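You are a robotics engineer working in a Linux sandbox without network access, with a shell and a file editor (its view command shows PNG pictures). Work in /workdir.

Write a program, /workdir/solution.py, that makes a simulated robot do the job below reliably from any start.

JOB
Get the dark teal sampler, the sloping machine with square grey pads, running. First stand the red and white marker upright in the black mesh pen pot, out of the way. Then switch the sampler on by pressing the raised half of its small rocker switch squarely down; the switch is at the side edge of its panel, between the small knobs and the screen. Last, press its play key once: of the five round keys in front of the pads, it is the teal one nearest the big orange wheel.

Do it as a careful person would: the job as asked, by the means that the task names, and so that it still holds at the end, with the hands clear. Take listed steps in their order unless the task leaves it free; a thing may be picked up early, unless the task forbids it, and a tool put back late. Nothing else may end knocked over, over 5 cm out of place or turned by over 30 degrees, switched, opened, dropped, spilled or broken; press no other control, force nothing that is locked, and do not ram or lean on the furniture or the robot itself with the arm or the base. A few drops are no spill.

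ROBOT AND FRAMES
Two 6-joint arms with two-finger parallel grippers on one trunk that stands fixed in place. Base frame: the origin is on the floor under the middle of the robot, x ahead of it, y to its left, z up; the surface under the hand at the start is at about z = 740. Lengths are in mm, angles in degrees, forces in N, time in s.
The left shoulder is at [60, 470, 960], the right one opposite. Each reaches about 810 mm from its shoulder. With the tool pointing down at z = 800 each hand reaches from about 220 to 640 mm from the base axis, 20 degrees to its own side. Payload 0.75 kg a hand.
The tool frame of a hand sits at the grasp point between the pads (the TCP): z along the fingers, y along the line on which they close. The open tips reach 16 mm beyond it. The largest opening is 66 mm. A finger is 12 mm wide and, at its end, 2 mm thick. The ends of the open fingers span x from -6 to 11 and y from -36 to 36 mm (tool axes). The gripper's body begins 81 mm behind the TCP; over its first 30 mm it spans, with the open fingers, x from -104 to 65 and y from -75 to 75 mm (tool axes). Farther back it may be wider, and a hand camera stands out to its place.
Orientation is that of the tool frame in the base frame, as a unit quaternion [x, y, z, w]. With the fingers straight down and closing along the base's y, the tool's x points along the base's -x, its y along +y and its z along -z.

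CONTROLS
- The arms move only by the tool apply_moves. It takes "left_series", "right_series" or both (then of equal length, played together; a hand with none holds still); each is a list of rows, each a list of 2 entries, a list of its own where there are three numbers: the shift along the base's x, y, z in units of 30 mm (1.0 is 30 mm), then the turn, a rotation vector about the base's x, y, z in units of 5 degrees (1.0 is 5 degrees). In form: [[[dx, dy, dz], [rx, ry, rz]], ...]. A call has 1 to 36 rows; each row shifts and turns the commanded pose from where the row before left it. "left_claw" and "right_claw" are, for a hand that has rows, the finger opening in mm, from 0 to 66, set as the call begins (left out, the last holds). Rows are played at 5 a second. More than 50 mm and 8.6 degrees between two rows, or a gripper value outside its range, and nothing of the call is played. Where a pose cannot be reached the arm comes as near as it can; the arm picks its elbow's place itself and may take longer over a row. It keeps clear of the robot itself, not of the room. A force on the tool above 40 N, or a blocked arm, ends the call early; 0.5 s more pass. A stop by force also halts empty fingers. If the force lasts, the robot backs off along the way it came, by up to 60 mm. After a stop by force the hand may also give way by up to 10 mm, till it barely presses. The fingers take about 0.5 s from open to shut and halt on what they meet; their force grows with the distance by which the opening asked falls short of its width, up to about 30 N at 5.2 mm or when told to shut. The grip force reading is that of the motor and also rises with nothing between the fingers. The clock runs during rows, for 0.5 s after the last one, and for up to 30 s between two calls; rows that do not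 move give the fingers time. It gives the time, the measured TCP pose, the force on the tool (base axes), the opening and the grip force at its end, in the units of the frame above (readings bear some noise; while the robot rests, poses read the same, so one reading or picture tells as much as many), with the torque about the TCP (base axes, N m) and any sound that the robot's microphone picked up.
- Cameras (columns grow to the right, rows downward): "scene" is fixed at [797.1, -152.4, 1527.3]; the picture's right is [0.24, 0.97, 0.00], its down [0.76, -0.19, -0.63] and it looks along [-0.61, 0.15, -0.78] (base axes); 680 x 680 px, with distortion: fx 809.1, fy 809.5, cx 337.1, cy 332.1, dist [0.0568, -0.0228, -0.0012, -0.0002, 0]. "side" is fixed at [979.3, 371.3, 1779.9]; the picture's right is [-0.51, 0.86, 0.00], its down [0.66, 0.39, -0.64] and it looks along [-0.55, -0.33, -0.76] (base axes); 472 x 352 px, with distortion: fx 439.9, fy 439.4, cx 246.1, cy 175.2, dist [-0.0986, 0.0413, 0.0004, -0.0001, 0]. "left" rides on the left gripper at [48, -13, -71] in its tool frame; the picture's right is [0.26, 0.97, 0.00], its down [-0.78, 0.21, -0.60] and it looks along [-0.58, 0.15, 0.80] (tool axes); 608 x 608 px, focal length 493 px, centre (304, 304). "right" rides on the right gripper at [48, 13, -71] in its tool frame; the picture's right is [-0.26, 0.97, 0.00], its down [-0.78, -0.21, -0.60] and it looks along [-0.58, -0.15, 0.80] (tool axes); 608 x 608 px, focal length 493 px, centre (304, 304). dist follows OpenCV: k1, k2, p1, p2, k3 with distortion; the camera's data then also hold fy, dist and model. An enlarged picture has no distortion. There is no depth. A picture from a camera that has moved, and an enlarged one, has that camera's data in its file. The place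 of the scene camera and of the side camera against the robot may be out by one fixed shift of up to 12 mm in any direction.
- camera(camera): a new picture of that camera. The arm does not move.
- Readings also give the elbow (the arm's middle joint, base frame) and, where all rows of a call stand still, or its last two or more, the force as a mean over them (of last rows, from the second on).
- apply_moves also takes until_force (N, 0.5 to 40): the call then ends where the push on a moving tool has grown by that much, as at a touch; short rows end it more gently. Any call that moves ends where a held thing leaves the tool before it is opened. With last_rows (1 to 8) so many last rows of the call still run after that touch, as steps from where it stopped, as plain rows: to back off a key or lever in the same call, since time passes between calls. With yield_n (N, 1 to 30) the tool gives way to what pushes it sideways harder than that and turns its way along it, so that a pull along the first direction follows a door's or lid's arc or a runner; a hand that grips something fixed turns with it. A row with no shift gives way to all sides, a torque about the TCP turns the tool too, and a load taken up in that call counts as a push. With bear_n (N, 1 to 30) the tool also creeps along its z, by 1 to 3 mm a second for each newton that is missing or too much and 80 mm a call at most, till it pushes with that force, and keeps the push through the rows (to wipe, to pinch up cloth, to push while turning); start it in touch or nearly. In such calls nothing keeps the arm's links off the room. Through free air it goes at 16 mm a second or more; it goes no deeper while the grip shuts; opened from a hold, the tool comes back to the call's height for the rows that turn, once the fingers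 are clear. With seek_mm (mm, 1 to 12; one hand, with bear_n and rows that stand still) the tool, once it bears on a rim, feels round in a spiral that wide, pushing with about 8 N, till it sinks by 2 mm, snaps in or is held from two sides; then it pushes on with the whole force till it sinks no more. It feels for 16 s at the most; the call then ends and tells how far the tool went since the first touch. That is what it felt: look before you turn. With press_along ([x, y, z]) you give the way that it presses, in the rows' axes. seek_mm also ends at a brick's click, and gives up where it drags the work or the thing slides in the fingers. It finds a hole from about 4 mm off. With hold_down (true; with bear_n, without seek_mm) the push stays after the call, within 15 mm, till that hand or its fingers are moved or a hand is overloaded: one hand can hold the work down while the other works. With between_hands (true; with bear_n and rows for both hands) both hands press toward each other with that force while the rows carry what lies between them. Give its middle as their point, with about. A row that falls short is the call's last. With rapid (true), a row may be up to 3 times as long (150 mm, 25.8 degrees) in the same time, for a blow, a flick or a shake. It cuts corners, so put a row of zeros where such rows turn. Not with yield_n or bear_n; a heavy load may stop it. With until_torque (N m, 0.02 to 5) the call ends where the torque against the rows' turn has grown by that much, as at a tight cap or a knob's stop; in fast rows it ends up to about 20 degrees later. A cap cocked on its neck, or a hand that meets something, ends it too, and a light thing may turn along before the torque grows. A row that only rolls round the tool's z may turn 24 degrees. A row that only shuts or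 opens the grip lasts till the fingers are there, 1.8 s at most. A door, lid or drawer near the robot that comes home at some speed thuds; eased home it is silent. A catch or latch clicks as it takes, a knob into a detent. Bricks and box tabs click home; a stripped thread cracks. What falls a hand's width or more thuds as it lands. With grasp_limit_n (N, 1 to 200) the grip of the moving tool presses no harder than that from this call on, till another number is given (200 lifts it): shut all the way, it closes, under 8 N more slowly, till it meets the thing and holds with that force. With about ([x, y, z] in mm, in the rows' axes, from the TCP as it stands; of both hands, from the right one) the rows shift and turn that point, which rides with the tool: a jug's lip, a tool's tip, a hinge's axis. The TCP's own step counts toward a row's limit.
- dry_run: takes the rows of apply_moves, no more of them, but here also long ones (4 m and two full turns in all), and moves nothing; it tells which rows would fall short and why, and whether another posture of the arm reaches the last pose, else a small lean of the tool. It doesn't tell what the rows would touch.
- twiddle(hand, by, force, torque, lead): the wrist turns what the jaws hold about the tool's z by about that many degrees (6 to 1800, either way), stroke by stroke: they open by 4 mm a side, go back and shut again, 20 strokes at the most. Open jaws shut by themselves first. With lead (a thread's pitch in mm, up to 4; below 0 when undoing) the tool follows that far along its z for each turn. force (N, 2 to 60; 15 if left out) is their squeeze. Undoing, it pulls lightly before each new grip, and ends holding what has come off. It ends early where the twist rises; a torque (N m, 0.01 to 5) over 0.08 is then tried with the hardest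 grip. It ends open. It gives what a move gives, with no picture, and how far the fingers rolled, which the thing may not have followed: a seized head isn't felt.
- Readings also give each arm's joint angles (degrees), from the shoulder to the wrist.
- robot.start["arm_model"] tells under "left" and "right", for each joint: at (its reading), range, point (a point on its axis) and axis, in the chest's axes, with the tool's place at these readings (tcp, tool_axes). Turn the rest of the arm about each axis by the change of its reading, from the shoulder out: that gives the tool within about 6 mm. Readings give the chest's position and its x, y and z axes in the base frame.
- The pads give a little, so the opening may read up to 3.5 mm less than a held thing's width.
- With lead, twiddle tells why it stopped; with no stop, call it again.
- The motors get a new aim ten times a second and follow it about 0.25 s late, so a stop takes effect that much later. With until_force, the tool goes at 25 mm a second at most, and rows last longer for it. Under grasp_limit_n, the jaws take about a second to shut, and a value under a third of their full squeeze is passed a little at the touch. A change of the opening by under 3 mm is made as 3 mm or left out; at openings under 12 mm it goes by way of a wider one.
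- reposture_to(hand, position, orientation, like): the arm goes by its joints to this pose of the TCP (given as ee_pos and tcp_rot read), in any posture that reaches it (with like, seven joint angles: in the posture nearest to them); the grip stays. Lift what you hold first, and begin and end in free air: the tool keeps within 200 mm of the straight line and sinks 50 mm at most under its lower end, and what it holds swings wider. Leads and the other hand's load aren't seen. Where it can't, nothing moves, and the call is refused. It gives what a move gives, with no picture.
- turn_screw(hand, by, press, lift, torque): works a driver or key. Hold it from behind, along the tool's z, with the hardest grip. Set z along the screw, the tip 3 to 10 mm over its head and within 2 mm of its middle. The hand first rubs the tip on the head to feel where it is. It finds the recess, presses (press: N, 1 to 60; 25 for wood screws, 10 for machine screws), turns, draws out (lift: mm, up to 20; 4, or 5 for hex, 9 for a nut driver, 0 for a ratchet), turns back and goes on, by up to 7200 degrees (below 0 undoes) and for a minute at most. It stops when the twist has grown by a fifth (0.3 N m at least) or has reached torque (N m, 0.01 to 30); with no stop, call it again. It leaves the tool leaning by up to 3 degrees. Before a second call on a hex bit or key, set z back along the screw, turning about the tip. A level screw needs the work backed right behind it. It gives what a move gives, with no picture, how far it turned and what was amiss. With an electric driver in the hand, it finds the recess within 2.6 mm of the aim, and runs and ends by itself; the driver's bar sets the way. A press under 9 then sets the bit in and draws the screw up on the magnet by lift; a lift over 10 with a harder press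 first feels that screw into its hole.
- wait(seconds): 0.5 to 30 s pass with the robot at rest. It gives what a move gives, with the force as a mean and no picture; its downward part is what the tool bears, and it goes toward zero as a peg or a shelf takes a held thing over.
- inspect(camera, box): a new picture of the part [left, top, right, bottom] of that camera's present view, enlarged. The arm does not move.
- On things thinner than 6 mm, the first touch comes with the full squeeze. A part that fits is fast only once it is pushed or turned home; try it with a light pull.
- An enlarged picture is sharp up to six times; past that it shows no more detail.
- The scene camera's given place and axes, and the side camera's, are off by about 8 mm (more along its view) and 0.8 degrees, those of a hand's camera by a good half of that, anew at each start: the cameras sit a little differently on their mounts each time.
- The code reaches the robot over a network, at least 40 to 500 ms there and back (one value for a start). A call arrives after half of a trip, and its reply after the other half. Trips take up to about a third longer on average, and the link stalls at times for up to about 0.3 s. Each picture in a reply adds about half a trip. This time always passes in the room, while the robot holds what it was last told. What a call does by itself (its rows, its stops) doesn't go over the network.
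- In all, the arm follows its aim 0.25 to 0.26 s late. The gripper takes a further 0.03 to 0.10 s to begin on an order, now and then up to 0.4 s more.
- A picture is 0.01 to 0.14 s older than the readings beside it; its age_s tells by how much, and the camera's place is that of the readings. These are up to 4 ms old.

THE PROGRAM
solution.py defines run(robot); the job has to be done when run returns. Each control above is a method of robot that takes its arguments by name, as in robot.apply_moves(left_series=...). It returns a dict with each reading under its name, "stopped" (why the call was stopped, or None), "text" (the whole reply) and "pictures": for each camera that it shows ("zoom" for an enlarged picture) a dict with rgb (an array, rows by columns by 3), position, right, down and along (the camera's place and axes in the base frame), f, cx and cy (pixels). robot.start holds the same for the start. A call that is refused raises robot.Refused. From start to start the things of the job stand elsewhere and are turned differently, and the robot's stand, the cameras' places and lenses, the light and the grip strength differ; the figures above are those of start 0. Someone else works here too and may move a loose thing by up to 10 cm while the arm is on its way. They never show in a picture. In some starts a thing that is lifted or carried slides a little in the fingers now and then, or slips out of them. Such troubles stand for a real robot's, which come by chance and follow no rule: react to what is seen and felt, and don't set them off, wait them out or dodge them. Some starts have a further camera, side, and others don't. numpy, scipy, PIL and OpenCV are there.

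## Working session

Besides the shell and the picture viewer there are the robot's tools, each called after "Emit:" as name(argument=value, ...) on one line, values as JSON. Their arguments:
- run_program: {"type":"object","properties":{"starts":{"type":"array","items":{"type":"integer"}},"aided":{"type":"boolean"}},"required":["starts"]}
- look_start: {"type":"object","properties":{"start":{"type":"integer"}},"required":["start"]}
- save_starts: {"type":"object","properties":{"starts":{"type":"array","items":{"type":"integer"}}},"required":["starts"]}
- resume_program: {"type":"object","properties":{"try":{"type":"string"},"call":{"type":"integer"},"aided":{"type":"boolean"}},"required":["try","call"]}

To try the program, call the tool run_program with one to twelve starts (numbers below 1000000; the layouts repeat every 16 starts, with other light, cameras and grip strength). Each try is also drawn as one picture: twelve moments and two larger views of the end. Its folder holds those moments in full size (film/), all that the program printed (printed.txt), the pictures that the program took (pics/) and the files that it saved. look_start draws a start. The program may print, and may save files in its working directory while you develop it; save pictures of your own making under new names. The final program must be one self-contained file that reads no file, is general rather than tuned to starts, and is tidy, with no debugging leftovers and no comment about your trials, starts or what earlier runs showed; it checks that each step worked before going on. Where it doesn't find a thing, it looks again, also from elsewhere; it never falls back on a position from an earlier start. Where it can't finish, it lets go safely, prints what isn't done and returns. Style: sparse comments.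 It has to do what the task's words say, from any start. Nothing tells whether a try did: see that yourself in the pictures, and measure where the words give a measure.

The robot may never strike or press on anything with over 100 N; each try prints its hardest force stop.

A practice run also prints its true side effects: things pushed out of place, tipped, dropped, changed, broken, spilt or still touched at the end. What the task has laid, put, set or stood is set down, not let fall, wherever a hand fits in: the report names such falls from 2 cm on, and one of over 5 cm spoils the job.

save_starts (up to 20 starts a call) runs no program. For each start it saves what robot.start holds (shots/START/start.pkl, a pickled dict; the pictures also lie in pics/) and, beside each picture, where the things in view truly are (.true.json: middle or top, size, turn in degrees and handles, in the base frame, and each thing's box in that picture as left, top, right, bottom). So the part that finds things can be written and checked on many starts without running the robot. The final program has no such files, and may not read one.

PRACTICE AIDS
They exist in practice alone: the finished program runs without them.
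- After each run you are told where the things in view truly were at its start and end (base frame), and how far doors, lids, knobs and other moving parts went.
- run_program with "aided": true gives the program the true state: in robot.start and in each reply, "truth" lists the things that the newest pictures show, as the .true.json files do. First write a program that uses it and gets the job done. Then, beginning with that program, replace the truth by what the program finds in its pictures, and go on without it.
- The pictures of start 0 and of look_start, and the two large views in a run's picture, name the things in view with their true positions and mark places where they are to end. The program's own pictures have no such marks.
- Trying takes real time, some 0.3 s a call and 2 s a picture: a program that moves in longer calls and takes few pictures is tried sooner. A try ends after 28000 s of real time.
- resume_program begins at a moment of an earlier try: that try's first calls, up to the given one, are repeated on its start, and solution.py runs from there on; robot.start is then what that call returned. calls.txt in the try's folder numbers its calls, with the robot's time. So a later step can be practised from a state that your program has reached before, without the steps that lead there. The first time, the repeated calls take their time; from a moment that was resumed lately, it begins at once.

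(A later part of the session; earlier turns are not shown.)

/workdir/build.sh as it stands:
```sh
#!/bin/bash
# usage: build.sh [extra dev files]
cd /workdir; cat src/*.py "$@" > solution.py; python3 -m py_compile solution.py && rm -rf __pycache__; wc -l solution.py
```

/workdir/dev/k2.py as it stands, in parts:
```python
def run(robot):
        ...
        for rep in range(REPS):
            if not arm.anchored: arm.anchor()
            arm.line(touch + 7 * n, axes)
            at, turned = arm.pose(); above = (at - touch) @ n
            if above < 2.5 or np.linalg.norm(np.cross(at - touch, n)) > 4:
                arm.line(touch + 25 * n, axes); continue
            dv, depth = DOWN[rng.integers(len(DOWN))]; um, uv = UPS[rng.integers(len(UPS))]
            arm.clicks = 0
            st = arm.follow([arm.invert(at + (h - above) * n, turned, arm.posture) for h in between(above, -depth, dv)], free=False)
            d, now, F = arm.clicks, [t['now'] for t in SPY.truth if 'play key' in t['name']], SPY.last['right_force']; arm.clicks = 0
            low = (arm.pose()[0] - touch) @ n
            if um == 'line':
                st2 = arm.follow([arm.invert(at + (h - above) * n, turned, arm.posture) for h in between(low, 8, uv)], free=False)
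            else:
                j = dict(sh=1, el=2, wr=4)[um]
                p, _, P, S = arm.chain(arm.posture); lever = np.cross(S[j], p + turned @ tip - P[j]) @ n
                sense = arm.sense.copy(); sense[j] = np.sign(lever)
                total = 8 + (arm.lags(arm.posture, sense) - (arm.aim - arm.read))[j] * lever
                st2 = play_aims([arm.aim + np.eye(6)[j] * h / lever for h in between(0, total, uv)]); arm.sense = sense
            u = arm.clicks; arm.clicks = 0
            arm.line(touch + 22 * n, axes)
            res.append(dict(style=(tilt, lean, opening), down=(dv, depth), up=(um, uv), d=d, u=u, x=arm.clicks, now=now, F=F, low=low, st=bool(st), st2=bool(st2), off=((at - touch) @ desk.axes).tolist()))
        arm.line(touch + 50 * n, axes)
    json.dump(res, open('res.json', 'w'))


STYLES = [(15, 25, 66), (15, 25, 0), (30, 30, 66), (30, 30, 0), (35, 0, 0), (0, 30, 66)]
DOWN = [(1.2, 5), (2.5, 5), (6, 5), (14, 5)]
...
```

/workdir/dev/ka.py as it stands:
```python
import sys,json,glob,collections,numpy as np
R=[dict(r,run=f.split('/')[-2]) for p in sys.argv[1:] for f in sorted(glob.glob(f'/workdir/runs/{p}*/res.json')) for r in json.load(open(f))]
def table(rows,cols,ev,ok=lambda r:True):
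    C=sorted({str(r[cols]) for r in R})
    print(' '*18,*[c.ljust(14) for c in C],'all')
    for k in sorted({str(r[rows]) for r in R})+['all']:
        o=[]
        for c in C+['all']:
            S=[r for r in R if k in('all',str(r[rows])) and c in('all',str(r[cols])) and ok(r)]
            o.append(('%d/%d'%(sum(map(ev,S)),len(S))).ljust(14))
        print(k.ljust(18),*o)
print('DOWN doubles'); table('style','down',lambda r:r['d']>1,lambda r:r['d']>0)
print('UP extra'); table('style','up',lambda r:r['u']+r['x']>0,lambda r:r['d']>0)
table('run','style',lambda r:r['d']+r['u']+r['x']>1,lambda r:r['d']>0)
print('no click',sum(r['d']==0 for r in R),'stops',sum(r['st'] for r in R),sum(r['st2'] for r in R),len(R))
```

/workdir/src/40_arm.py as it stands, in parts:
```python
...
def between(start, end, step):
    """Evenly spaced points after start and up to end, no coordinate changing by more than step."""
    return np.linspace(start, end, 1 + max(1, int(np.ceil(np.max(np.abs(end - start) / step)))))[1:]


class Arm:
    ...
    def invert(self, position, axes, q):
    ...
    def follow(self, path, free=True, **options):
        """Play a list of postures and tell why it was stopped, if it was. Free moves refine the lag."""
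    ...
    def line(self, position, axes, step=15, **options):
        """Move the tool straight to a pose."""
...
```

Emit:
run_program(starts=[11,12,0,3], aided=true)

```text
start 11: the program ran to its end; ended at 496 s after 304 calls; force stops 1, the hardest at 40 N; side effects: none; picture: runs/025_start11/film.png
truly, at the start (base frame, mm): marker pen middle [325.0, 118.0, 749.0], turned -151.0 degrees; pen pot top [398.0, 262.0, 744.0], turned -150.0 degrees; sampler power switch middle [618.0, 17.0, 822.0], turned to -12.0 degrees (shut -12.0, open 12.0); sampler play key middle [564.0, -196.0, 807.0], slid to -0.0 (shut 0.0, open 2.0); sampler tempo wheel middle [514.0, -50.0, 814.0], turned to 90.0 degrees (shut 0.0, open 270.0); sampler bar key middle [516.0, -96.0, 806.0], slid to -0.0 (shut 0.0, open 2.0); sampler step key middle [525.0, -116.0, 806.0], slid to -0.0 (shut 0.0, open 2.0); pen pot middle [398.0, 262.0, 789.0], turned -150.0 degrees; sampler loop key middle [540.0, -85.0, 808.0], slid to -0.0 (shut 0.0, open 2.0); sampler tap key middle [535.0, -135.0, 806.0], slid to -0.0 (shut 0.0, open 2.0); sampler song key middle [549.0, -105.0, 808.0], slid to -0.0 (shut 0.0, open 2.0); sampler record gain knob middle [563.0, -8.0, 823.0], turned to 135.0 degrees (shut 0.0, open 270.0); sampler undo key middle [544.0, -155.0, 806.0], slid to -0.0 (shut 0.0, open 2.0); sampler trim key middle [558.0, -125.0, 808.0], slid to -0.0 (shut 0.0, open 2.0); sampler volume knob middle [579.0, -42.0, 823.0], turned to 135.0 degrees (shut 0.0, open 270.0); sampler load key middle [567.0, -144.0, 808.0], slid to -0.0 (shut 0.0, open 2.0)
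truly, at the end (base frame, mm): marker pen middle [325.0, 118.0, 749.0], turned -151.0 degrees; pen pot top [398.0, 262.0, 744.0], turned -150.0 degrees; sampler power switch middle [618.0, 17.0, 822.0], turned to -12.0 degrees (shut -12.0, open 12.0); sampler play key middle [564.0, -196.0, 807.0], slid to -0.0 (shut 0.0, open 2.0); sampler undo key middle [544.0, -155.0, 806.0], slid to -0.0 (shut 0.0, open 2.0); sampler load key middle [567.0, -144.0, 808.0], slid to -0.0 (shut 0.0, open 2.0); sampler tap key middle [535.0, -135.0, 806.0], slid to -0.0 (shut 0.0, open 2.0); sampler pad one middle [609.0, -175.0, 812.0], slid to -0.0 (shut 0.0, open 2.0); sampler trim key middle [558.0, -124.0, 808.0], slid to -0.0 (shut 0.0, open 2.0); sampler stop key middle [581.0, -232.0, 807.0], slid to -0.0 (shut 0.0, open 2.0); sampler step key middle [525.0, -115.0, 806.0], slid to -0.0 (shut 0.0, open 2.0); sampler song key middle [549.0, -105.0, 808.0], slid to -0.0 (shut 0.0, open 2.0); sampler decay slider middle [595.0, -102.0, 819.0], slid to 3.9 (shut 0.0, open 50.0); sampler pad two middle [626.0, -211.0, 812.0], slid to -0.0 (shut 0.0, open 2.0); sampler bar key middle [516.0, -96.0, 806.0], slid to -0.0 (shut 0.0, open 2.0); sampler filter slider middle [629.0, -114.0, 822.0], slid to 29.9 (shut 0.0, open 50.0)
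truly, parts that move: sampler power switch turns from -12 (shut) to 12 (open) degrees: -12 at the start, -12 to -12 on the way, -12 at the end; sampler play key slides from 0 (shut) to 2 (open) mm: -0 at the start, -0 to 2 on the way, -0 at the end; sampler tempo wheel turns from 0 (shut) to 270 (open) degrees: 90 at the start, 90 to 90 on the way, 90 at the end; sampler bar key slides from 0 (shut) to 2 (open) mm: -0 at the start, -0 to -0 on the way, -0 at the end; sampler step key slides from 0 (shut) to 2 (open) mm: -0 at the start, -0 to -0 on the way, -0 at the end; sampler loop key slides from 0 (shut) to 2 (open) mm: -0 at the start, -0 to -0 on the way, -0 at the end; sampler tap key slides from 0 (shut) to 2 (open) mm: -0 at the start, -0 to -0 on the way, -0 at the end; sampler song key slides from 0 (shut) to 2 (open) mm: -0 at the start, -0 to -0 on the way, -0 at the end
calls 305 pics 5 cpu 4

start 12: the program ran to its end; ended at 443 s after 297 calls; force stops 0; side effects: none; picture: runs/025_start12/film.png
truly, at the start (base frame, mm): marker pen middle [324.0, 140.0, 749.0], turned 63.0 degrees; sampler power switch middle [618.0, 67.0, 822.0], turned to -12.0 degrees (shut -12.0, open 12.0); sampler play key middle [564.0, -146.0, 807.0], slid to -0.0 (shut 0.0, open 2.0); pen pot middle [283.0, 266.0, 789.0], turned -171.0 degrees; sampler bar key middle [516.0, -46.0, 806.0], slid to -0.0 (shut 0.0, open 2.0); drinking glass middle [516.0, 286.0, 799.0], turned -90.0 degrees; sampler step key middle [525.0, -66.0, 806.0], slid to -0.0 (shut 0.0, open 2.0); sampler tempo wheel middle [514.0, 0.0, 814.0], turned to 90.0 degrees (shut 0.0, open 270.0); sampler tap key middle [535.0, -85.0, 806.0], slid to -0.0 (shut 0.0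, open 2.0); sampler undo key middle [544.0, -105.0, 806.0], slid to -0.0 (shut 0.0, open 2.0); sampler loop key middle [540.0, -35.0, 808.0], slid to -0.0 (shut 0.0, open 2.0); sampler song key middle [549.0, -55.0, 808.0], slid to -0.0 (shut 0.0, open 2.0); sampler trim key middle [558.0, -75.0, 808.0], slid to -0.0 (shut 0.0, open 2.0); sampler load key middle [567.0, -94.0, 808.0], slid to -0.0 (shut 0.0, open 2.0); computer mouse scroll wheel middle [392.0, 421.0, 767.0], turned to -0.0 degrees (shut 0.0, open 360.0); computer mouse middle [365.0, 419.0, 761.0], turned -92.0 degrees
truly, at the end (base frame, mm): marker pen middle [324.0, 140.0, 749.0], turned 63.0 degrees; sampler power switch middle [618.0, 67.0, 822.0], turned to -12.0 degrees (shut -12.0, open 12.0); sampler play key middle [564.0, -146.0, 807.0], slid to -0.0 (shut 0.0, open 2.0); sampler undo key middle [544.0, -105.0, 806.0], slid to -0.0 (shut 0.0, open 2.0); sampler load key middle [567.0, -94.0, 808.0], slid to -0.0 (shut 0.0, open 2.0); sampler tap key middle [535.0, -85.0, 806.0], slid to -0.0 (shut 0.0, open 2.0); sampler pad one middle [609.0, -125.0, 812.0], slid to -0.0 (shut 0.0, open 2.0); sampler trim key middle [558.0, -75.0, 808.0], slid to -0.0 (shut 0.0, open 2.0); sampler stop key middle [581.0, -182.0, 807.0], slid to -0.0 (shut 0.0, open 2.0); sampler step key middle [525.0, -65.0, 806.0], slid to -0.0 (shut 0.0, open 2.0); sampler song key middle [549.0, -55.0, 808.0], slid to -0.0 (shut 0.0, open 2.0); sampler decay slider middle [595.0, -52.0, 819.0], slid to 3.9 (shut 0.0, open 50.0); sampler pad two middle [626.0, -161.0, 812.0], slid to -0.0 (shut 0.0, open 2.0); sampler filter slider middle [629.0, -64.0, 822.0], slid to 29.9 (shut 0.0, open 50.0); sampler bar key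 middle [516.0, -46.0, 806.0], slid to -0.0 (shut 0.0, open 2.0); sampler loop key middle [540.0, -35.0, 808.0], slid to -0.0 (shut 0.0, open 2.0)
truly, parts that move: sampler power switch turns from -12 (shut) to 12 (open) degrees: -12 at the start, -12 to -12 on the way, -12 at the end; sampler play key slides from 0 (shut) to 2 (open) mm: -0 at the start, -0 to 2 on the way, -0 at the end; sampler bar key slides from 0 (shut) to 2 (open) mm: -0 at the start, -0 to -0 on the way, -0 at the end; sampler step key slides from 0 (shut) to 2 (open) mm: -0 at the start, -0 to -0 on the way, -0 at the end; sampler tempo wheel turns from 0 (shut) to 270 (open) degrees: 90 at the start, 90 to 90 on the way, 90 at the end; sampler tap key slides from 0 (shut) to 2 (open) mm: -0 at the start, -0 to -0 on the way, -0 at the end; sampler undo key slides from 0 (shut) to 2 (open) mm: -0 at the start, -0 to -0 on the way, -0 at the end; sampler loop key slides from 0 (shut) to 2 (open) mm: -0 at the start, -0 to -0 on the way, -0 at the end
calls 298 pics 6 cpu 4

start 0: the program ran to its end; ended at 518 s after 305 calls; force stops 0; side effects: none; picture: runs/025_start0/film.png
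truly, at the start (base frame, mm): marker pen middle [245.0, 64.0, 749.0], turned -83.0 degrees; pen pot top [332.0, 196.0, 744.0], turned 130.0 degrees; sampler power switch middle [568.0, 17.0, 822.0], turned to -12.0 degrees (shut -12.0, open 12.0); sampler play key middle [514.0, -196.0, 807.0], slid to -0.0 (shut 0.0, open 2.0); sampler tempo wheel middle [464.0, -50.0, 814.0], turned to 90.0 degrees (shut 0.0, open 270.0); pen pot middle [332.0, 196.0, 789.0], turned 130.0 degrees; sampler bar key middle [466.0, -96.0, 806.0], slid to -0.0 (shut 0.0, open 2.0); sampler step key middle [475.0, -116.0, 806.0], slid to -0.0 (shut 0.0, open 2.0); sampler tap key middle [485.0, -135.0, 806.0], slid to -0.0 (shut 0.0, open 2.0); sampler loop key middle [490.0, -85.0, 808.0], slid to -0.0 (shut 0.0, open 2.0); sampler song key middle [499.0, -105.0, 808.0], slid to -0.0 (shut 0.0, open 2.0); sampler undo key middle [494.0, -155.0, 806.0], slid to -0.0 (shut 0.0, open 2.0); sampler trim key middle [508.0, -125.0, 808.0], slid to -0.0 (shut 0.0, open 2.0); sampler load key middle [517.0, -144.0, 808.0], slid to -0.0 (shut 0.0, open 2.0); sampler record gain knob middle [513.0, -8.0, 823.0], turned to 135.0 degrees (shut 0.0, open 270.0); sampler volume knob middle [529.0, -42.0, 823.0], turned to 135.0 degrees (shut 0.0, open 270.0)
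truly, at the end (base frame, mm): marker pen middle [245.0, 64.0, 749.0], turned -83.0 degrees; pen pot top [332.0, 196.0, 744.0], turned 130.0 degrees; sampler power switch middle [568.0, 17.0, 822.0], turned to -12.0 degrees (shut -12.0, open 12.0); sampler play key middle [514.0, -196.0, 807.0], slid to -0.0 (shut 0.0, open 2.0); sampler undo key middle [494.0, -155.0, 806.0], slid to -0.0 (shut 0.0, open 2.0); sampler load key middle [517.0, -144.0, 808.0], slid to -0.0 (shut 0.0, open 2.0); sampler tap key middle [485.0, -135.0, 806.0], slid to -0.0 (shut 0.0, open 2.0); sampler trim key middle [508.0, -124.0, 808.0], slid to -0.0 (shut 0.0, open 2.0); sampler pad one middle [559.0, -175.0, 812.0], slid to -0.0 (shut 0.0, open 2.0); sampler stop key middle [531.0, -232.0, 807.0], slid to -0.0 (shut 0.0, open 2.0); sampler step key middle [475.0, -115.0, 806.0], slid to -0.0 (shut 0.0, open 2.0); sampler song key middle [499.0, -105.0, 808.0], slid to -0.0 (shut 0.0, open 2.0); sampler decay slider middle [545.0, -102.0, 819.0], slid to 3.9 (shut 0.0, open 50.0); sampler pad two middle [576.0, -211.0, 812.0], slid to -0.0 (shut 0.0, open 2.0); sampler bar key middle [466.0, -96.0, 806.0], slid to -0.0 (shut 0.0, open 2.0); sampler loop key middle [490.0, -85.0, 808.0], slid to -0.0 (shut 0.0, open 2.0)
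truly, parts that move: sampler power switch turns from -12 (shut) to 12 (open) degrees: -12 at the start, -12 to -12 on the way, -12 at the end; sampler play key slides from 0 (shut) to 2 (open) mm: -0 at the start, -0 to 2 on the way, -0 at the end; sampler tempo wheel turns from 0 (shut) to 270 (open) degrees: 90 at the start, 90 to 90 on the way, 90 at the end; sampler bar key slides from 0 (shut) to 2 (open) mm: -0 at the start, -0 to -0 on the way, -0 at the end; sampler step key slides from 0 (shut) to 2 (open) mm: -0 at the start, -0 to -0 on the way, -0 at the end; sampler tap key slides from 0 (shut) to 2 (open) mm: -0 at the start, -0 to -0 on the way, -0 at the end; sampler loop key slides from 0 (shut) to 2 (open) mm: -0 at the start, -0 to -0 on the way, -0 at the end; sampler song key slides from 0 (shut) to 2 (open) mm: -0 at the start, -0 to -0 on the way, -0 at the end
calls 306 pics 5 cpu 4

start 3: the program ran to its end; ended at 442 s after 303 calls; force stops 0; side effects: none; picture: runs/025_start3/film.png
truly, at the start (base frame, mm): marker pen middle [333.0, 116.0, 749.0], turned -179.0 degrees; pen pot top [272.0, 219.0, 744.0], turned 96.0 degrees; sampler power switch middle [568.0, -33.0, 822.0], turned to -12.0 degrees (shut -12.0, open 12.0); sampler play key middle [514.0, -246.0, 807.0], slid to -0.0 (shut 0.0, open 2.0); sampler tempo wheel middle [464.0, -100.0, 814.0], turned to 90.0 degrees (shut 0.0, open 270.0); sampler bar key middle [466.0, -146.0, 806.0], slid to -0.0 (shut 0.0, open 2.0); sampler step key middle [475.0, -166.0, 806.0], slid to -0.0 (shut 0.0, open 2.0); sampler loop key middle [490.0, -135.0, 808.0], slid to -0.0 (shut 0.0, open 2.0); pen pot middle [272.0, 219.0, 789.0], turned 96.0 degrees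; drinking glass middle [466.0, 186.0, 799.0], turned -90.0 degrees; sampler tap key middle [485.0, -185.0, 806.0], slid to -0.0 (shut 0.0, open 2.0); sampler song key middle [499.0, -155.0, 808.0], slid to -0.0 (shut 0.0, open 2.0); sampler record gain knob middle [513.0, -58.0, 823.0], turned to 135.0 degrees (shut 0.0, open 270.0); sampler undo key middle [494.0, -205.0, 806.0], slid to -0.0 (shut 0.0, open 2.0); sampler trim key middle [508.0, -175.0, 808.0], slid to -0.0 (shut 0.0, open 2.0); sampler volume knob middle [529.0, -92.0, 823.0], turned to 135.0 degrees (shut 0.0, open 270.0)
truly, at the end (base frame, mm): marker pen middle [333.0, 116.0, 749.0], turned -179.0 degrees; pen pot top [272.0, 219.0, 744.0], turned 96.0 degrees; sampler power switch middle [568.0, -33.0, 822.0], turned to -12.0 degrees (shut -12.0, open 12.0); sampler play key middle [514.0, -246.0, 807.0], slid to -0.0 (shut 0.0, open 2.0); sampler undo key middle [494.0, -205.0, 806.0], slid to -0.0 (shut 0.0, open 2.0); sampler load key middle [517.0, -194.0, 808.0], slid to -0.0 (shut 0.0, open 2.0); sampler tap key middle [485.0, -185.0, 806.0], slid to -0.0 (shut 0.0, open 2.0); sampler pad one middle [559.0, -225.0, 812.0], slid to -0.0 (shut 0.0, open 2.0); sampler trim key middle [508.0, -174.0, 808.0], slid to -0.0 (shut 0.0, open 2.0); sampler stop key middle [531.0, -282.0, 807.0], slid to -0.0 (shut 0.0, open 2.0); sampler step key middle [475.0, -165.0, 806.0], slid to -0.0 (shut 0.0, open 2.0); sampler song key middle [499.0, -155.0, 808.0], slid to -0.0 (shut 0.0, open 2.0); sampler decay slider middle [545.0, -152.0, 819.0], slid to 3.9 (shut 0.0, open 50.0); sampler pad two middle [576.0, -261.0, 812.0], slid to -0.0 (shut 0.0, open 2.0); sampler bar key middle [466.0,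 -146.0, 806.0], slid to -0.0 (shut 0.0, open 2.0); sampler filter slider middle [579.0, -164.0, 822.0], slid to 29.9 (shut 0.0, open 50.0)
truly, parts that move: sampler power switch turns from -12 (shut) to 12 (open) degrees: -12 at the start, -12 to -12 on the way, -12 at the end; sampler play key slides from 0 (shut) to 2 (open) mm: -0 at the start, -0 to 2 on the way, -0 at the end; sampler tempo wheel turns from 0 (shut) to 270 (open) degrees: 90 at the start, 90 to 90 on the way, 90 at the end; sampler bar key slides from 0 (shut) to 2 (open) mm: -0 at the start, -0 to -0 on the way, -0 at the end; sampler step key slides from 0 (shut) to 2 (open) mm: -0 at the start, -0 to -0 on the way, -0 at the end; sampler loop key slides from 0 (shut) to 2 (open) mm: -0 at the start, -0 to -0 on the way, -0 at the end; sampler tap key slides from 0 (shut) to 2 (open) mm: -0 at the start, -0 to -0 on the way, -0 at the end; sampler song key slides from 0 (shut) to 2 (open) mm: -0 at the start, -0 to -0 on the way, -0 at the end
calls 304 pics 5 cpu 4
```

```bash
cd /workdir; python3 dev/ka.py 025
```

```text
DOWN doubles
                   [1.2, 5]       [14, 5]        [2.5, 5]       [6, 5]         all
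[0, 30, 66]        0/9            1/14           3/18           0/12           4/53          
[15, 25, 0]        2/19           3/13           4/13           1/9            10/54         
[15, 25, 66]       0/14           0/8            0/19           1/14           1/55          
[30, 30, 0]        0/14           4/16           3/11           5/13           12/54         
[30, 30, 66]       0/16           3/12           3/15           0/12           6/55          
all                2/72           11/63          13/76          7/60           33/271        
UP extra
                   ['line', 2]    ['line', 5]    ['sh', 10]     ['sh', 35]     ['sh', 3]      all
[0, 30, 66]        3/10           2/9            2/10           1/15           4/9            12/53         
[15, 25, 0]        6/17           1/9            2/10           2/6            8/12           19/54         
[15, 25, 66]       1/16           1/14           2/6            0/8            0/11           4/55          
[30, 30, 0]        1/9            0/15           6/11           2/10           5/9            14/54         
[30, 30, 66]       0/8            0/14           2/9            0/12           6/12           8/55          
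all                11/60          4/61           14/46          5/51           23/53          57/271        
                   [0, 30, 66]    [15, 25, 0]    [15, 25, 66]   [30, 30, 0]    [30, 30, 66]   all
025_start0         3/14           3/14           1/14           7/14           2/14           16/70         
025_start11        5/14           7/14           1/14           6/13           7/14           26/69         
025_start12        5/11           10/12          2/13           7/13           3/13           27/62         
025_start3         1/14           5/14           1/14           3/14           2/14           12/70         
all                14/53          25/54          5/55           23/54          14/55          81/271        
no click 3 stops 1 0 274
```

```bash
cd /workdir && python3 - <<'E'
s=open('dev/k2.py').read()
s=s.replace('''            st = arm.follow([arm.invert(at + (h - above) * n, turned, arm.posture) for h in between(above, -depth, dv)], free=False)
''','''            def go(hs): return arm.follow([arm.invert(at + (h - above) * n, turned, arm.posture) for h in hs], free=False)
            if dv > 0:
                st = go(between(above, -depth, dv))
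            else:
                h0 = above
                for h1 in np.arange(-1, -8, -depth):
                    st = go(between(h0, h1, -dv)); h0 = h1
                    if arm.clicks or st: break
''')
s=s.replace("for h in between(low, 8, uv)], free=False)","for h in [low + uv, low + 2 * uv, max(22, low + 2 * uv)]], free=False)")
s=s.replace("            arm.line(touch + 22 * n, axes)\n            res","            res")
s=s[:s.index('STYLES = [(15')]+'''STYLES = [(15, 25, 66), (25, 22, 66), (20, 35, 66), (10, 18, 66)]
DOWN = [(0.6, 4.5), (1.2, 3.2), (1.2, 5), (-1.2, 1.2)]
UPS = [('line', 3.5), ('line', 5), ('line', 8), ('line', 14)]
REPS = 32
'''
open('dev/k2.py','w').write(s)
E
./build.sh dev/k2.py dev/spy.py
```

```text
1387 solution.py
```

Emit:
run_program(starts=[11,12,6,4], aided=true)

```text
start 11: the program ran to its end; ended at 823 s after 419 calls; force stops 0; side effects: none; picture: runs/026_start11/film.png
truly, at the start (base frame, mm): marker pen middle [325.0, 118.0, 749.0], turned -151.0 degrees; pen pot top [398.0, 262.0, 744.0], turned -150.0 degrees; sampler power switch middle [618.0, 17.0, 822.0], turned to -12.0 degrees (shut -12.0, open 12.0); sampler play key middle [564.0, -196.0, 807.0], slid to -0.0 (shut 0.0, open 2.0); sampler tempo wheel middle [514.0, -50.0, 814.0], turned to 90.0 degrees (shut 0.0, open 270.0); sampler bar key middle [516.0, -96.0, 806.0], slid to -0.0 (shut 0.0, open 2.0); sampler step key middle [525.0, -116.0, 806.0], slid to -0.0 (shut 0.0, open 2.0); pen pot middle [398.0, 262.0, 789.0], turned -150.0 degrees; sampler loop key middle [540.0, -85.0, 808.0], slid to -0.0 (shut 0.0, open 2.0); sampler tap key middle [535.0, -135.0, 806.0], slid to -0.0 (shut 0.0, open 2.0); sampler song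 key middle [549.0, -105.0, 808.0], slid to -0.0 (shut 0.0, open 2.0); sampler record gain knob middle [563.0, -8.0, 823.0], turned to 135.0 degrees (shut 0.0, open 270.0); sampler undo key middle [544.0, -155.0, 806.0], slid to -0.0 (shut 0.0, open 2.0); sampler trim key middle [558.0, -125.0, 808.0], slid to -0.0 (shut 0.0, open 2.0); sampler volume knob middle [579.0, -42.0, 823.0], turned to 135.0 degrees (shut 0.0, open 270.0); sampler load key middle [567.0, -144.0, 808.0], slid to -0.0 (shut 0.0, open 2.0)
truly, at the end (base frame, mm): marker pen middle [325.0, 118.0, 749.0], turned -151.0 degrees; pen pot top [398.0, 262.0, 744.0], turned -150.0 degrees; sampler power switch middle [618.0, 17.0, 822.0], turned to -12.0 degrees (shut -12.0, open 12.0); sampler play key middle [564.0, -196.0, 807.0], slid to -0.0 (shut 0.0, open 2.0); sampler undo key middle [544.0, -155.0, 806.0], slid to -0.0 (shut 0.0, open 2.0); sampler load key middle [567.0, -144.0, 808.0], slid to -0.0 (shut 0.0, open 2.0); sampler tap key middle [535.0, -135.0, 806.0], slid to -0.0 (shut 0.0, open 2.0); sampler trim key middle [558.0, -124.0, 808.0], slid to -0.0 (shut 0.0, open 2.0); sampler pad one middle [609.0, -175.0, 812.0], slid to -0.0 (shut 0.0, open 2.0); sampler step key middle [525.0, -115.0, 806.0], slid to -0.0 (shut 0.0, open 2.0); sampler song key middle [549.0, -105.0, 808.0], slid to -0.0 (shut 0.0, open 2.0); sampler stop key middle [581.0, -232.0, 807.0], slid to -0.0 (shut 0.0, open 2.0); sampler decay slider middle [595.0, -102.0, 819.0], slid to 3.8 (shut 0.0, open 50.0); sampler bar key middle [516.0, -96.0, 806.0], slid to -0.0 (shut 0.0, open 2.0); sampler pad two middle [626.0, -211.0, 812.0], slid to -0.0 (shut 0.0, open 2.0); sampler loop key middle [540.0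, -85.0, 808.0], slid to -0.0 (shut 0.0, open 2.0)
truly, parts that move: sampler power switch turns from -12 (shut) to 12 (open) degrees: -12 at the start, -12 to -12 on the way, -12 at the end; sampler play key slides from 0 (shut) to 2 (open) mm: -0 at the start, -0 to 2 on the way, -0 at the end; sampler tempo wheel turns from 0 (shut) to 270 (open) degrees: 90 at the start, 90 to 90 on the way, 90 at the end; sampler bar key slides from 0 (shut) to 2 (open) mm: -0 at the start, -0 to -0 on the way, -0 at the end; sampler step key slides from 0 (shut) to 2 (open) mm: -0 at the start, -0 to -0 on the way, -0 at the end; sampler loop key slides from 0 (shut) to 2 (open) mm: -0 at the start, -0 to -0 on the way, -0 at the end; sampler tap key slides from 0 (shut) to 2 (open) mm: -0 at the start, -0 to -0 on the way, -0 at the end; sampler song key slides from 0 (shut) to 2 (open) mm: -0 at the start, -0 to -0 on the way, -0 at the end
calls 420 pics 5 cpu 5

start 12: the program ran to its end; ended at 809 s after 439 calls; force stops 0; side effects: none; picture: runs/026_start12/film.png
truly, at the start (base frame, mm): marker pen middle [324.0, 140.0, 749.0], turned 63.0 degrees; sampler power switch middle [618.0, 67.0, 822.0], turned to -12.0 degrees (shut -12.0, open 12.0); sampler play key middle [564.0, -146.0, 807.0], slid to -0.0 (shut 0.0, open 2.0); pen pot middle [283.0, 266.0, 789.0], turned -171.0 degrees; sampler bar key middle [516.0, -46.0, 806.0], slid to -0.0 (shut 0.0, open 2.0); drinking glass middle [516.0, 286.0, 799.0], turned -90.0 degrees; sampler step key middle [525.0, -66.0, 806.0], slid to -0.0 (shut 0.0, open 2.0); sampler tempo wheel middle [514.0, 0.0, 814.0], turned to 90.0 degrees (shut 0.0, open 270.0); sampler tap key middle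 [535.0, -85.0, 806.0], slid to -0.0 (shut 0.0, open 2.0); sampler undo key middle [544.0, -105.0, 806.0], slid to -0.0 (shut 0.0, open 2.0); sampler loop key middle [540.0, -35.0, 808.0], slid to -0.0 (shut 0.0, open 2.0); sampler song key middle [549.0, -55.0, 808.0], slid to -0.0 (shut 0.0, open 2.0); sampler trim key middle [558.0, -75.0, 808.0], slid to -0.0 (shut 0.0, open 2.0); sampler load key middle [567.0, -94.0, 808.0], slid to -0.0 (shut 0.0, open 2.0); computer mouse scroll wheel middle [392.0, 421.0, 767.0], turned to -0.0 degrees (shut 0.0, open 360.0); computer mouse middle [365.0, 419.0, 761.0], turned -92.0 degrees
truly, at the end (base frame, mm): marker pen middle [324.0, 140.0, 749.0], turned 63.0 degrees; sampler power switch middle [618.0, 67.0, 822.0], turned to -12.0 degrees (shut -12.0, open 12.0); sampler play key middle [564.0, -146.0, 807.0], slid to -0.0 (shut 0.0, open 2.0); sampler undo key middle [544.0, -105.0, 806.0], slid to -0.0 (shut 0.0, open 2.0); sampler load key middle [567.0, -94.0, 808.0], slid to -0.0 (shut 0.0, open 2.0); sampler tap key middle [535.0, -85.0, 806.0], slid to -0.0 (shut 0.0, open 2.0); sampler trim key middle [558.0, -74.0, 808.0], slid to -0.0 (shut 0.0, open 2.0); sampler pad one middle [609.0, -125.0, 812.0], slid to -0.0 (shut 0.0, open 2.0); sampler step key middle [525.0, -65.0, 806.0], slid to -0.0 (shut 0.0, open 2.0); sampler song key middle [549.0, -55.0, 808.0], slid to -0.0 (shut 0.0, open 2.0); sampler stop key middle [581.0, -182.0, 807.0], slid to -0.0 (shut 0.0, open 2.0); sampler decay slider middle [595.0, -52.0, 819.0], slid to 3.8 (shut 0.0, open 50.0); sampler bar key middle [516.0, -46.0, 806.0], slid to -0.0 (shut 0.0, open 2.0); sampler pad two middle [626.0, -161.0, 812.0], slid to -0.0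 (shut 0.0, open 2.0); sampler loop key middle [540.0, -35.0, 808.0], slid to -0.0 (shut 0.0, open 2.0); sampler filter slider middle [629.0, -64.0, 822.0], slid to 29.8 (shut 0.0, open 50.0)
truly, parts that move: sampler power switch turns from -12 (shut) to 12 (open) degrees: -12 at the start, -12 to -12 on the way, -12 at the end; sampler play key slides from 0 (shut) to 2 (open) mm: -0 at the start, -0 to 2 on the way, -0 at the end; sampler bar key slides from 0 (shut) to 2 (open) mm: -0 at the start, -0 to -0 on the way, -0 at the end; sampler step key slides from 0 (shut) to 2 (open) mm: -0 at the start, -0 to -0 on the way, -0 at the end; sampler tempo wheel turns from 0 (shut) to 270 (open) degrees: 90 at the start, 90 to 90 on the way, 90 at the end; sampler tap key slides from 0 (shut) to 2 (open) mm: -0 at the start, -0 to -0 on the way, -0 at the end; sampler undo key slides from 0 (shut) to 2 (open) mm: -0 at the start, -0 to -0 on the way, -0 at the end; sampler loop key slides from 0 (shut) to 2 (open) mm: -0 at the start, -0 to -0 on the way, -0 at the end
calls 440 pics 6 cpu 5

start 6: the program ran to its end; ended at 866 s after 438 calls; force stops 0; side effects: none; picture: runs/026_start6/film.png
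truly, at the start (base frame, mm): marker pen middle [303.0, 91.0, 749.0], turned 87.0 degrees; sampler power switch middle [568.0, 17.0, 822.0], turned to -12.0 degrees (shut -12.0, open 12.0); sampler play key middle [514.0, -196.0, 807.0], slid to -0.0 (shut 0.0, open 2.0); pen pot middle [238.0, 241.0, 789.0], turned -136.0 degrees; drinking glass middle [466.0, 236.0, 799.0], turned -90.0 degrees; sampler record gain knob middle [513.0, -8.0, 823.0], turned to 135.0 degrees (shut 0.0, open 270.0); sampler tempo wheel middle [464.0, -50.0, 814.0], turned to 90.0 degrees (shut 0.0, open 270.0); sampler bar key middle [466.0, -96.0, 806.0], slid to -0.0 (shut 0.0, open 2.0); sampler step key middle [475.0, -116.0, 806.0], slid to -0.0 (shut 0.0, open 2.0); sampler volume knob middle [529.0, -42.0, 823.0], turned to 135.0 degrees (shut 0.0, open 270.0); sampler loop key middle [490.0, -85.0, 808.0], slid to -0.0 (shut 0.0, open 2.0); sampler tap key middle [485.0, -135.0, 806.0], slid to -0.0 (shut 0.0, open 2.0); midi keyboard high a key middle [581.0, 169.0, 794.0], turned to -0.0 degrees (shut 0.0, open 3.0); sampler song key middle [499.0, -105.0, 808.0], slid to -0.0 (shut 0.0, open 2.0); midi keyboard high g key middle [581.0, 193.0, 794.0], turned to -0.0 degrees (shut 0.0, open 3.0); midi keyboard high b key middle [587.0, 144.0, 794.0], turned to -0.0 degrees (shut 0.0, open 3.0)
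truly, at the end (base frame, mm): marker pen middle [303.0, 91.0, 749.0], turned 87.0 degrees; sampler power switch middle [568.0, 17.0, 822.0], turned to -12.0 degrees (shut -12.0, open 12.0); sampler play key middle [514.0, -196.0, 807.0], slid to -0.0 (shut 0.0, open 2.0); sampler undo key middle [494.0, -155.0, 806.0], slid to -0.0 (shut 0.0, open 2.0); sampler load key middle [517.0, -144.0, 808.0], slid to -0.0 (shut 0.0, open 2.0); sampler tap key middle [485.0, -135.0, 806.0], slid to -0.0 (shut 0.0, open 2.0); sampler trim key middle [508.0, -124.0, 808.0], slid to -0.0 (shut 0.0, open 2.0); sampler pad one middle [559.0, -175.0, 812.0], slid to -0.0 (shut 0.0, open 2.0); sampler step key middle [475.0, -115.0, 806.0], slid to -0.0 (shut 0.0, open 2.0); sampler song key middle [499.0, -105.0, 808.0], slid to -0.0 (shut 0.0, open 2.0); sampler stop key middle [531.0, -232.0, 807.0], slid to -0.0 (shut 0.0, open 2.0); sampler decay slider middle [545.0, -102.0, 819.0], slid to 3.8 (shut 0.0, open 50.0); sampler bar key middle [466.0, -96.0, 806.0], slid to -0.0 (shut 0.0, open 2.0); sampler pad two middle [576.0, -211.0, 812.0], slid to -0.0 (shut 0.0, open 2.0); sampler loop key middle [490.0, -85.0, 808.0], slid to -0.0 (shut 0.0, open 2.0); sampler filter slider middle [579.0, -114.0, 822.0], slid to 29.8 (shut 0.0, open 50.0)
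truly, parts that move: sampler power switch turns from -12 (shut) to 12 (open) degrees: -12 at the start, -12 to -12 on the way, -12 at the end; sampler play key slides from 0 (shut) to 2 (open) mm: -0 at the start, -0 to 2 on the way, -0 at the end; sampler record gain knob turns from 0 (shut) to 270 (open) degrees: 135 at the start, 135 to 135 on the way, 135 at the end; sampler tempo wheel turns from 0 (shut) to 270 (open) degrees: 90 at the start, 90 to 90 on the way, 90 at the end; sampler bar key slides from 0 (shut) to 2 (open) mm: -0 at the start, -0 to -0 on the way, -0 at the end; sampler step key slides from 0 (shut) to 2 (open) mm: -0 at the start, -0 to -0 on the way, -0 at the end; sampler volume knob turns from 0 (shut) to 270 (open) degrees: 135 at the start, 135 to 135 on the way, 135 at the end; sampler loop key slides from 0 (shut) to 2 (open) mm: -0 at the start, -0 to -0 on the way, -0 at the end
calls 439 pics 5 cpu 5

start 4: the program ran to its end; ended at 220 s after 112 calls; force stops 1, the hardest at 40 N; side effects: none; picture: runs/026_start4/film.png
truly, at the start (base frame, mm): marker pen middle [288.0, -66.0, 749.0], turned 31.0 degrees; sampler power switch middle [484.0, -389.0, 822.0], turned to -12.0 degrees (shut -12.0, open 12.0); sampler play key middle [296.0, -502.0, 807.0], slid to -0.0 (shut 0.0, open 2.0); looper track four key middle [577.0, -573.0, 993.0], slid to -0.0 (shut 0.0, open 2.0); sampler decay slider middle [384.0, -457.0, 819.0], slid to 4.0 (shut 0.0, open 50.0); sampler attack slider middle [397.0, -434.0, 820.0], slid to 8.0 (shut 0.0, open 50.0); sampler filter slider middle [400.0, -491.0, 822.0], slid to 30.0 (shut 0.0, open 50.0); sampler volume knob middle [415.0, -404.0, 823.0],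 turned to 135.0 degrees (shut 0.0, open 270.0); sampler tune knob middle [462.0, -421.0, 828.0], turned to 135.0 degrees (shut 0.0, open 270.0); looper track three key middle [640.0, -503.0, 993.0], slid to -0.0 (shut 0.0, open 2.0); sampler song key middle [349.0, -427.0, 808.0], slid to -0.0 (shut 0.0, open 2.0); sampler trim key middle [342.0, -447.0, 808.0], slid to -0.0 (shut 0.0, open 2.0); sampler record gain knob middle [428.0, -369.0, 823.0], turned to 135.0 degrees (shut 0.0, open 270.0); sampler loop key middle [357.0, -406.0, 808.0], slid to -0.0 (shut 0.0, open 2.0); sampler load key middle [334.0, -468.0, 808.0], slid to -0.0 (shut 0.0, open 2.0); sampler decay reset key middle [456.0, -484.0, 820.0], slid to -0.0 (shut 0.0, open 2.0)
truly, at the end (base frame, mm): marker pen middle [288.0, -66.0, 749.0], turned 31.0 degrees; sampler power switch middle [484.0, -389.0, 822.0], turned to -12.0 degrees (shut -12.0, open 12.0); sampler play key middle [296.0, -502.0, 807.0], slid to -0.0 (shut 0.0, open 2.0); sampler undo key middle [310.0, -459.0, 806.0], slid to -0.0 (shut 0.0, open 2.0); sampler load key middle [334.0, -468.0, 808.0], slid to -0.0 (shut 0.0, open 2.0); sampler tap key middle [318.0, -438.0, 806.0], slid to -0.0 (shut 0.0, open 2.0); sampler trim key middle [342.0, -447.0, 808.0], slid to -0.0 (shut 0.0, open 2.0); sampler pad one middle [342.0, -519.0, 812.0], slid to -0.0 (shut 0.0, open 2.0); sampler step key middle [325.0, -418.0, 806.0], slid to -0.0 (shut 0.0, open 2.0); sampler song key middle [350.0, -427.0, 808.0], slid to -0.0 (shut 0.0, open 2.0); sampler stop key middle [282.0, -539.0, 807.0], slid to -0.0 (shut 0.0, open 2.0); sampler decay slider middle [384.0, -457.0, 819.0], slid to 4.0 (shut 0.0, open 50.0); sampler bar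 key middle [333.0, -397.0, 806.0], slid to -0.0 (shut 0.0, open 2.0); sampler pad two middle [329.0, -556.0, 812.0], slid to -0.0 (shut 0.0, open 2.0); sampler loop key middle [357.0, -406.0, 808.0], slid to -0.0 (shut 0.0, open 2.0); sampler filter slider middle [400.0, -491.0, 822.0], slid to 30.0 (shut 0.0, open 50.0)
truly, parts that move: sampler power switch turns from -12 (shut) to 12 (open) degrees: -12 at the start, -12 to -12 on the way, -12 at the end; sampler play key slides from 0 (shut) to 2 (open) mm: -0 at the start, -0 to 2.1 on the way, -0 at the end; looper track four key slides from 0 (shut) to 2 (open) mm: -0 at the start, -0 to -0 on the way, -0 at the end; sampler decay slider slides from 0 (shut) to 50 (open) mm: 4 at the start, 4 to 4 on the way, 4 at the end; sampler attack slider slides from 0 (shut) to 50 (open) mm: 8 at the start, 8 to 8 on the way, 8 at the end; sampler filter slider slides from 0 (shut) to 50 (open) mm: 30 at the start, 30 to 30 on the way, 30 at the end; sampler volume knob turns from 0 (shut) to 270 (open) degrees: 135 at the start, 135 to 135 on the way, 135 at the end; sampler tune knob turns from 0 (shut) to 270 (open) degrees: 135 at the start, 135 to 135 on the way, 135 at the end
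calls 113 pics 5 cpu 3
```

```bash
cd /workdir; echo "table('down','up',lambda r:r['u']+r['x']>0,lambda r:r['d']>0)" >> dev/ka.py; python3 dev/ka.py 026
```

```text
DOWN doubles
                   [-1.2, 1.2]    [0.6, 4.5]     [1.2, 3.2]     [1.2, 5]       all
[10, 18, 66]       1/29           2/33           1/28           3/27           7/117         
[15, 25, 66]       2/23           0/22           0/26           0/16           2/87          
[20, 35, 66]       2/18           8/23           2/18           4/28           16/87         
[25, 22, 66]       3/20           0/27           0/15           1/23           4/85          
all                8/90           10/105         3/87           8/94           29/376        
UP extra
                   ['line', 14]   ['line', 3.5]  ['line', 5]    ['line', 8]    all
[10, 18, 66]       2/22           6/29           7/31           4/35           19/117        
[15, 25, 66]       3/17           2/29           4/29           1/12           10/87         
[20, 35, 66]       4/25           1/14           1/25           1/23           7/87          
[25, 22, 66]       4/21           0/23           0/22           1/19           5/85          
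all                13/85          9/95           12/107         7/89           41/376        
                   [10, 18, 66]   [15, 25, 66]   [20, 35, 66]   [25, 22, 66]   all
026_start11        6/32           3/32           6/32           3/30           18/126        
026_start12        5/26           5/24           10/28          2/25           22/103        
026_start4         6/30           0/0            0/0            0/0            6/30          
026_start6         9/29           3/31           5/27           4/30           21/117        
all                26/117         11/87          21/87          9/85           67/376        
no click 26 stops 1 0 402
                   ['line', 14]   ['line', 3.5]  ['line', 5]    ['line', 8]    all
[-1.2, 1.2]        9/24           2/21           5/27           2/18           18/90         
[0.6, 4.5]         1/23           2/26           2/26           2/30           7/105         
[1.2, 3.2]         2/18           2/18           4/31           2/20           10/87         
[1.2, 5]           1/20           3/30           1/23           1/21           6/94          
all                13/85          9/95           12/107         7/89           41/376        
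```

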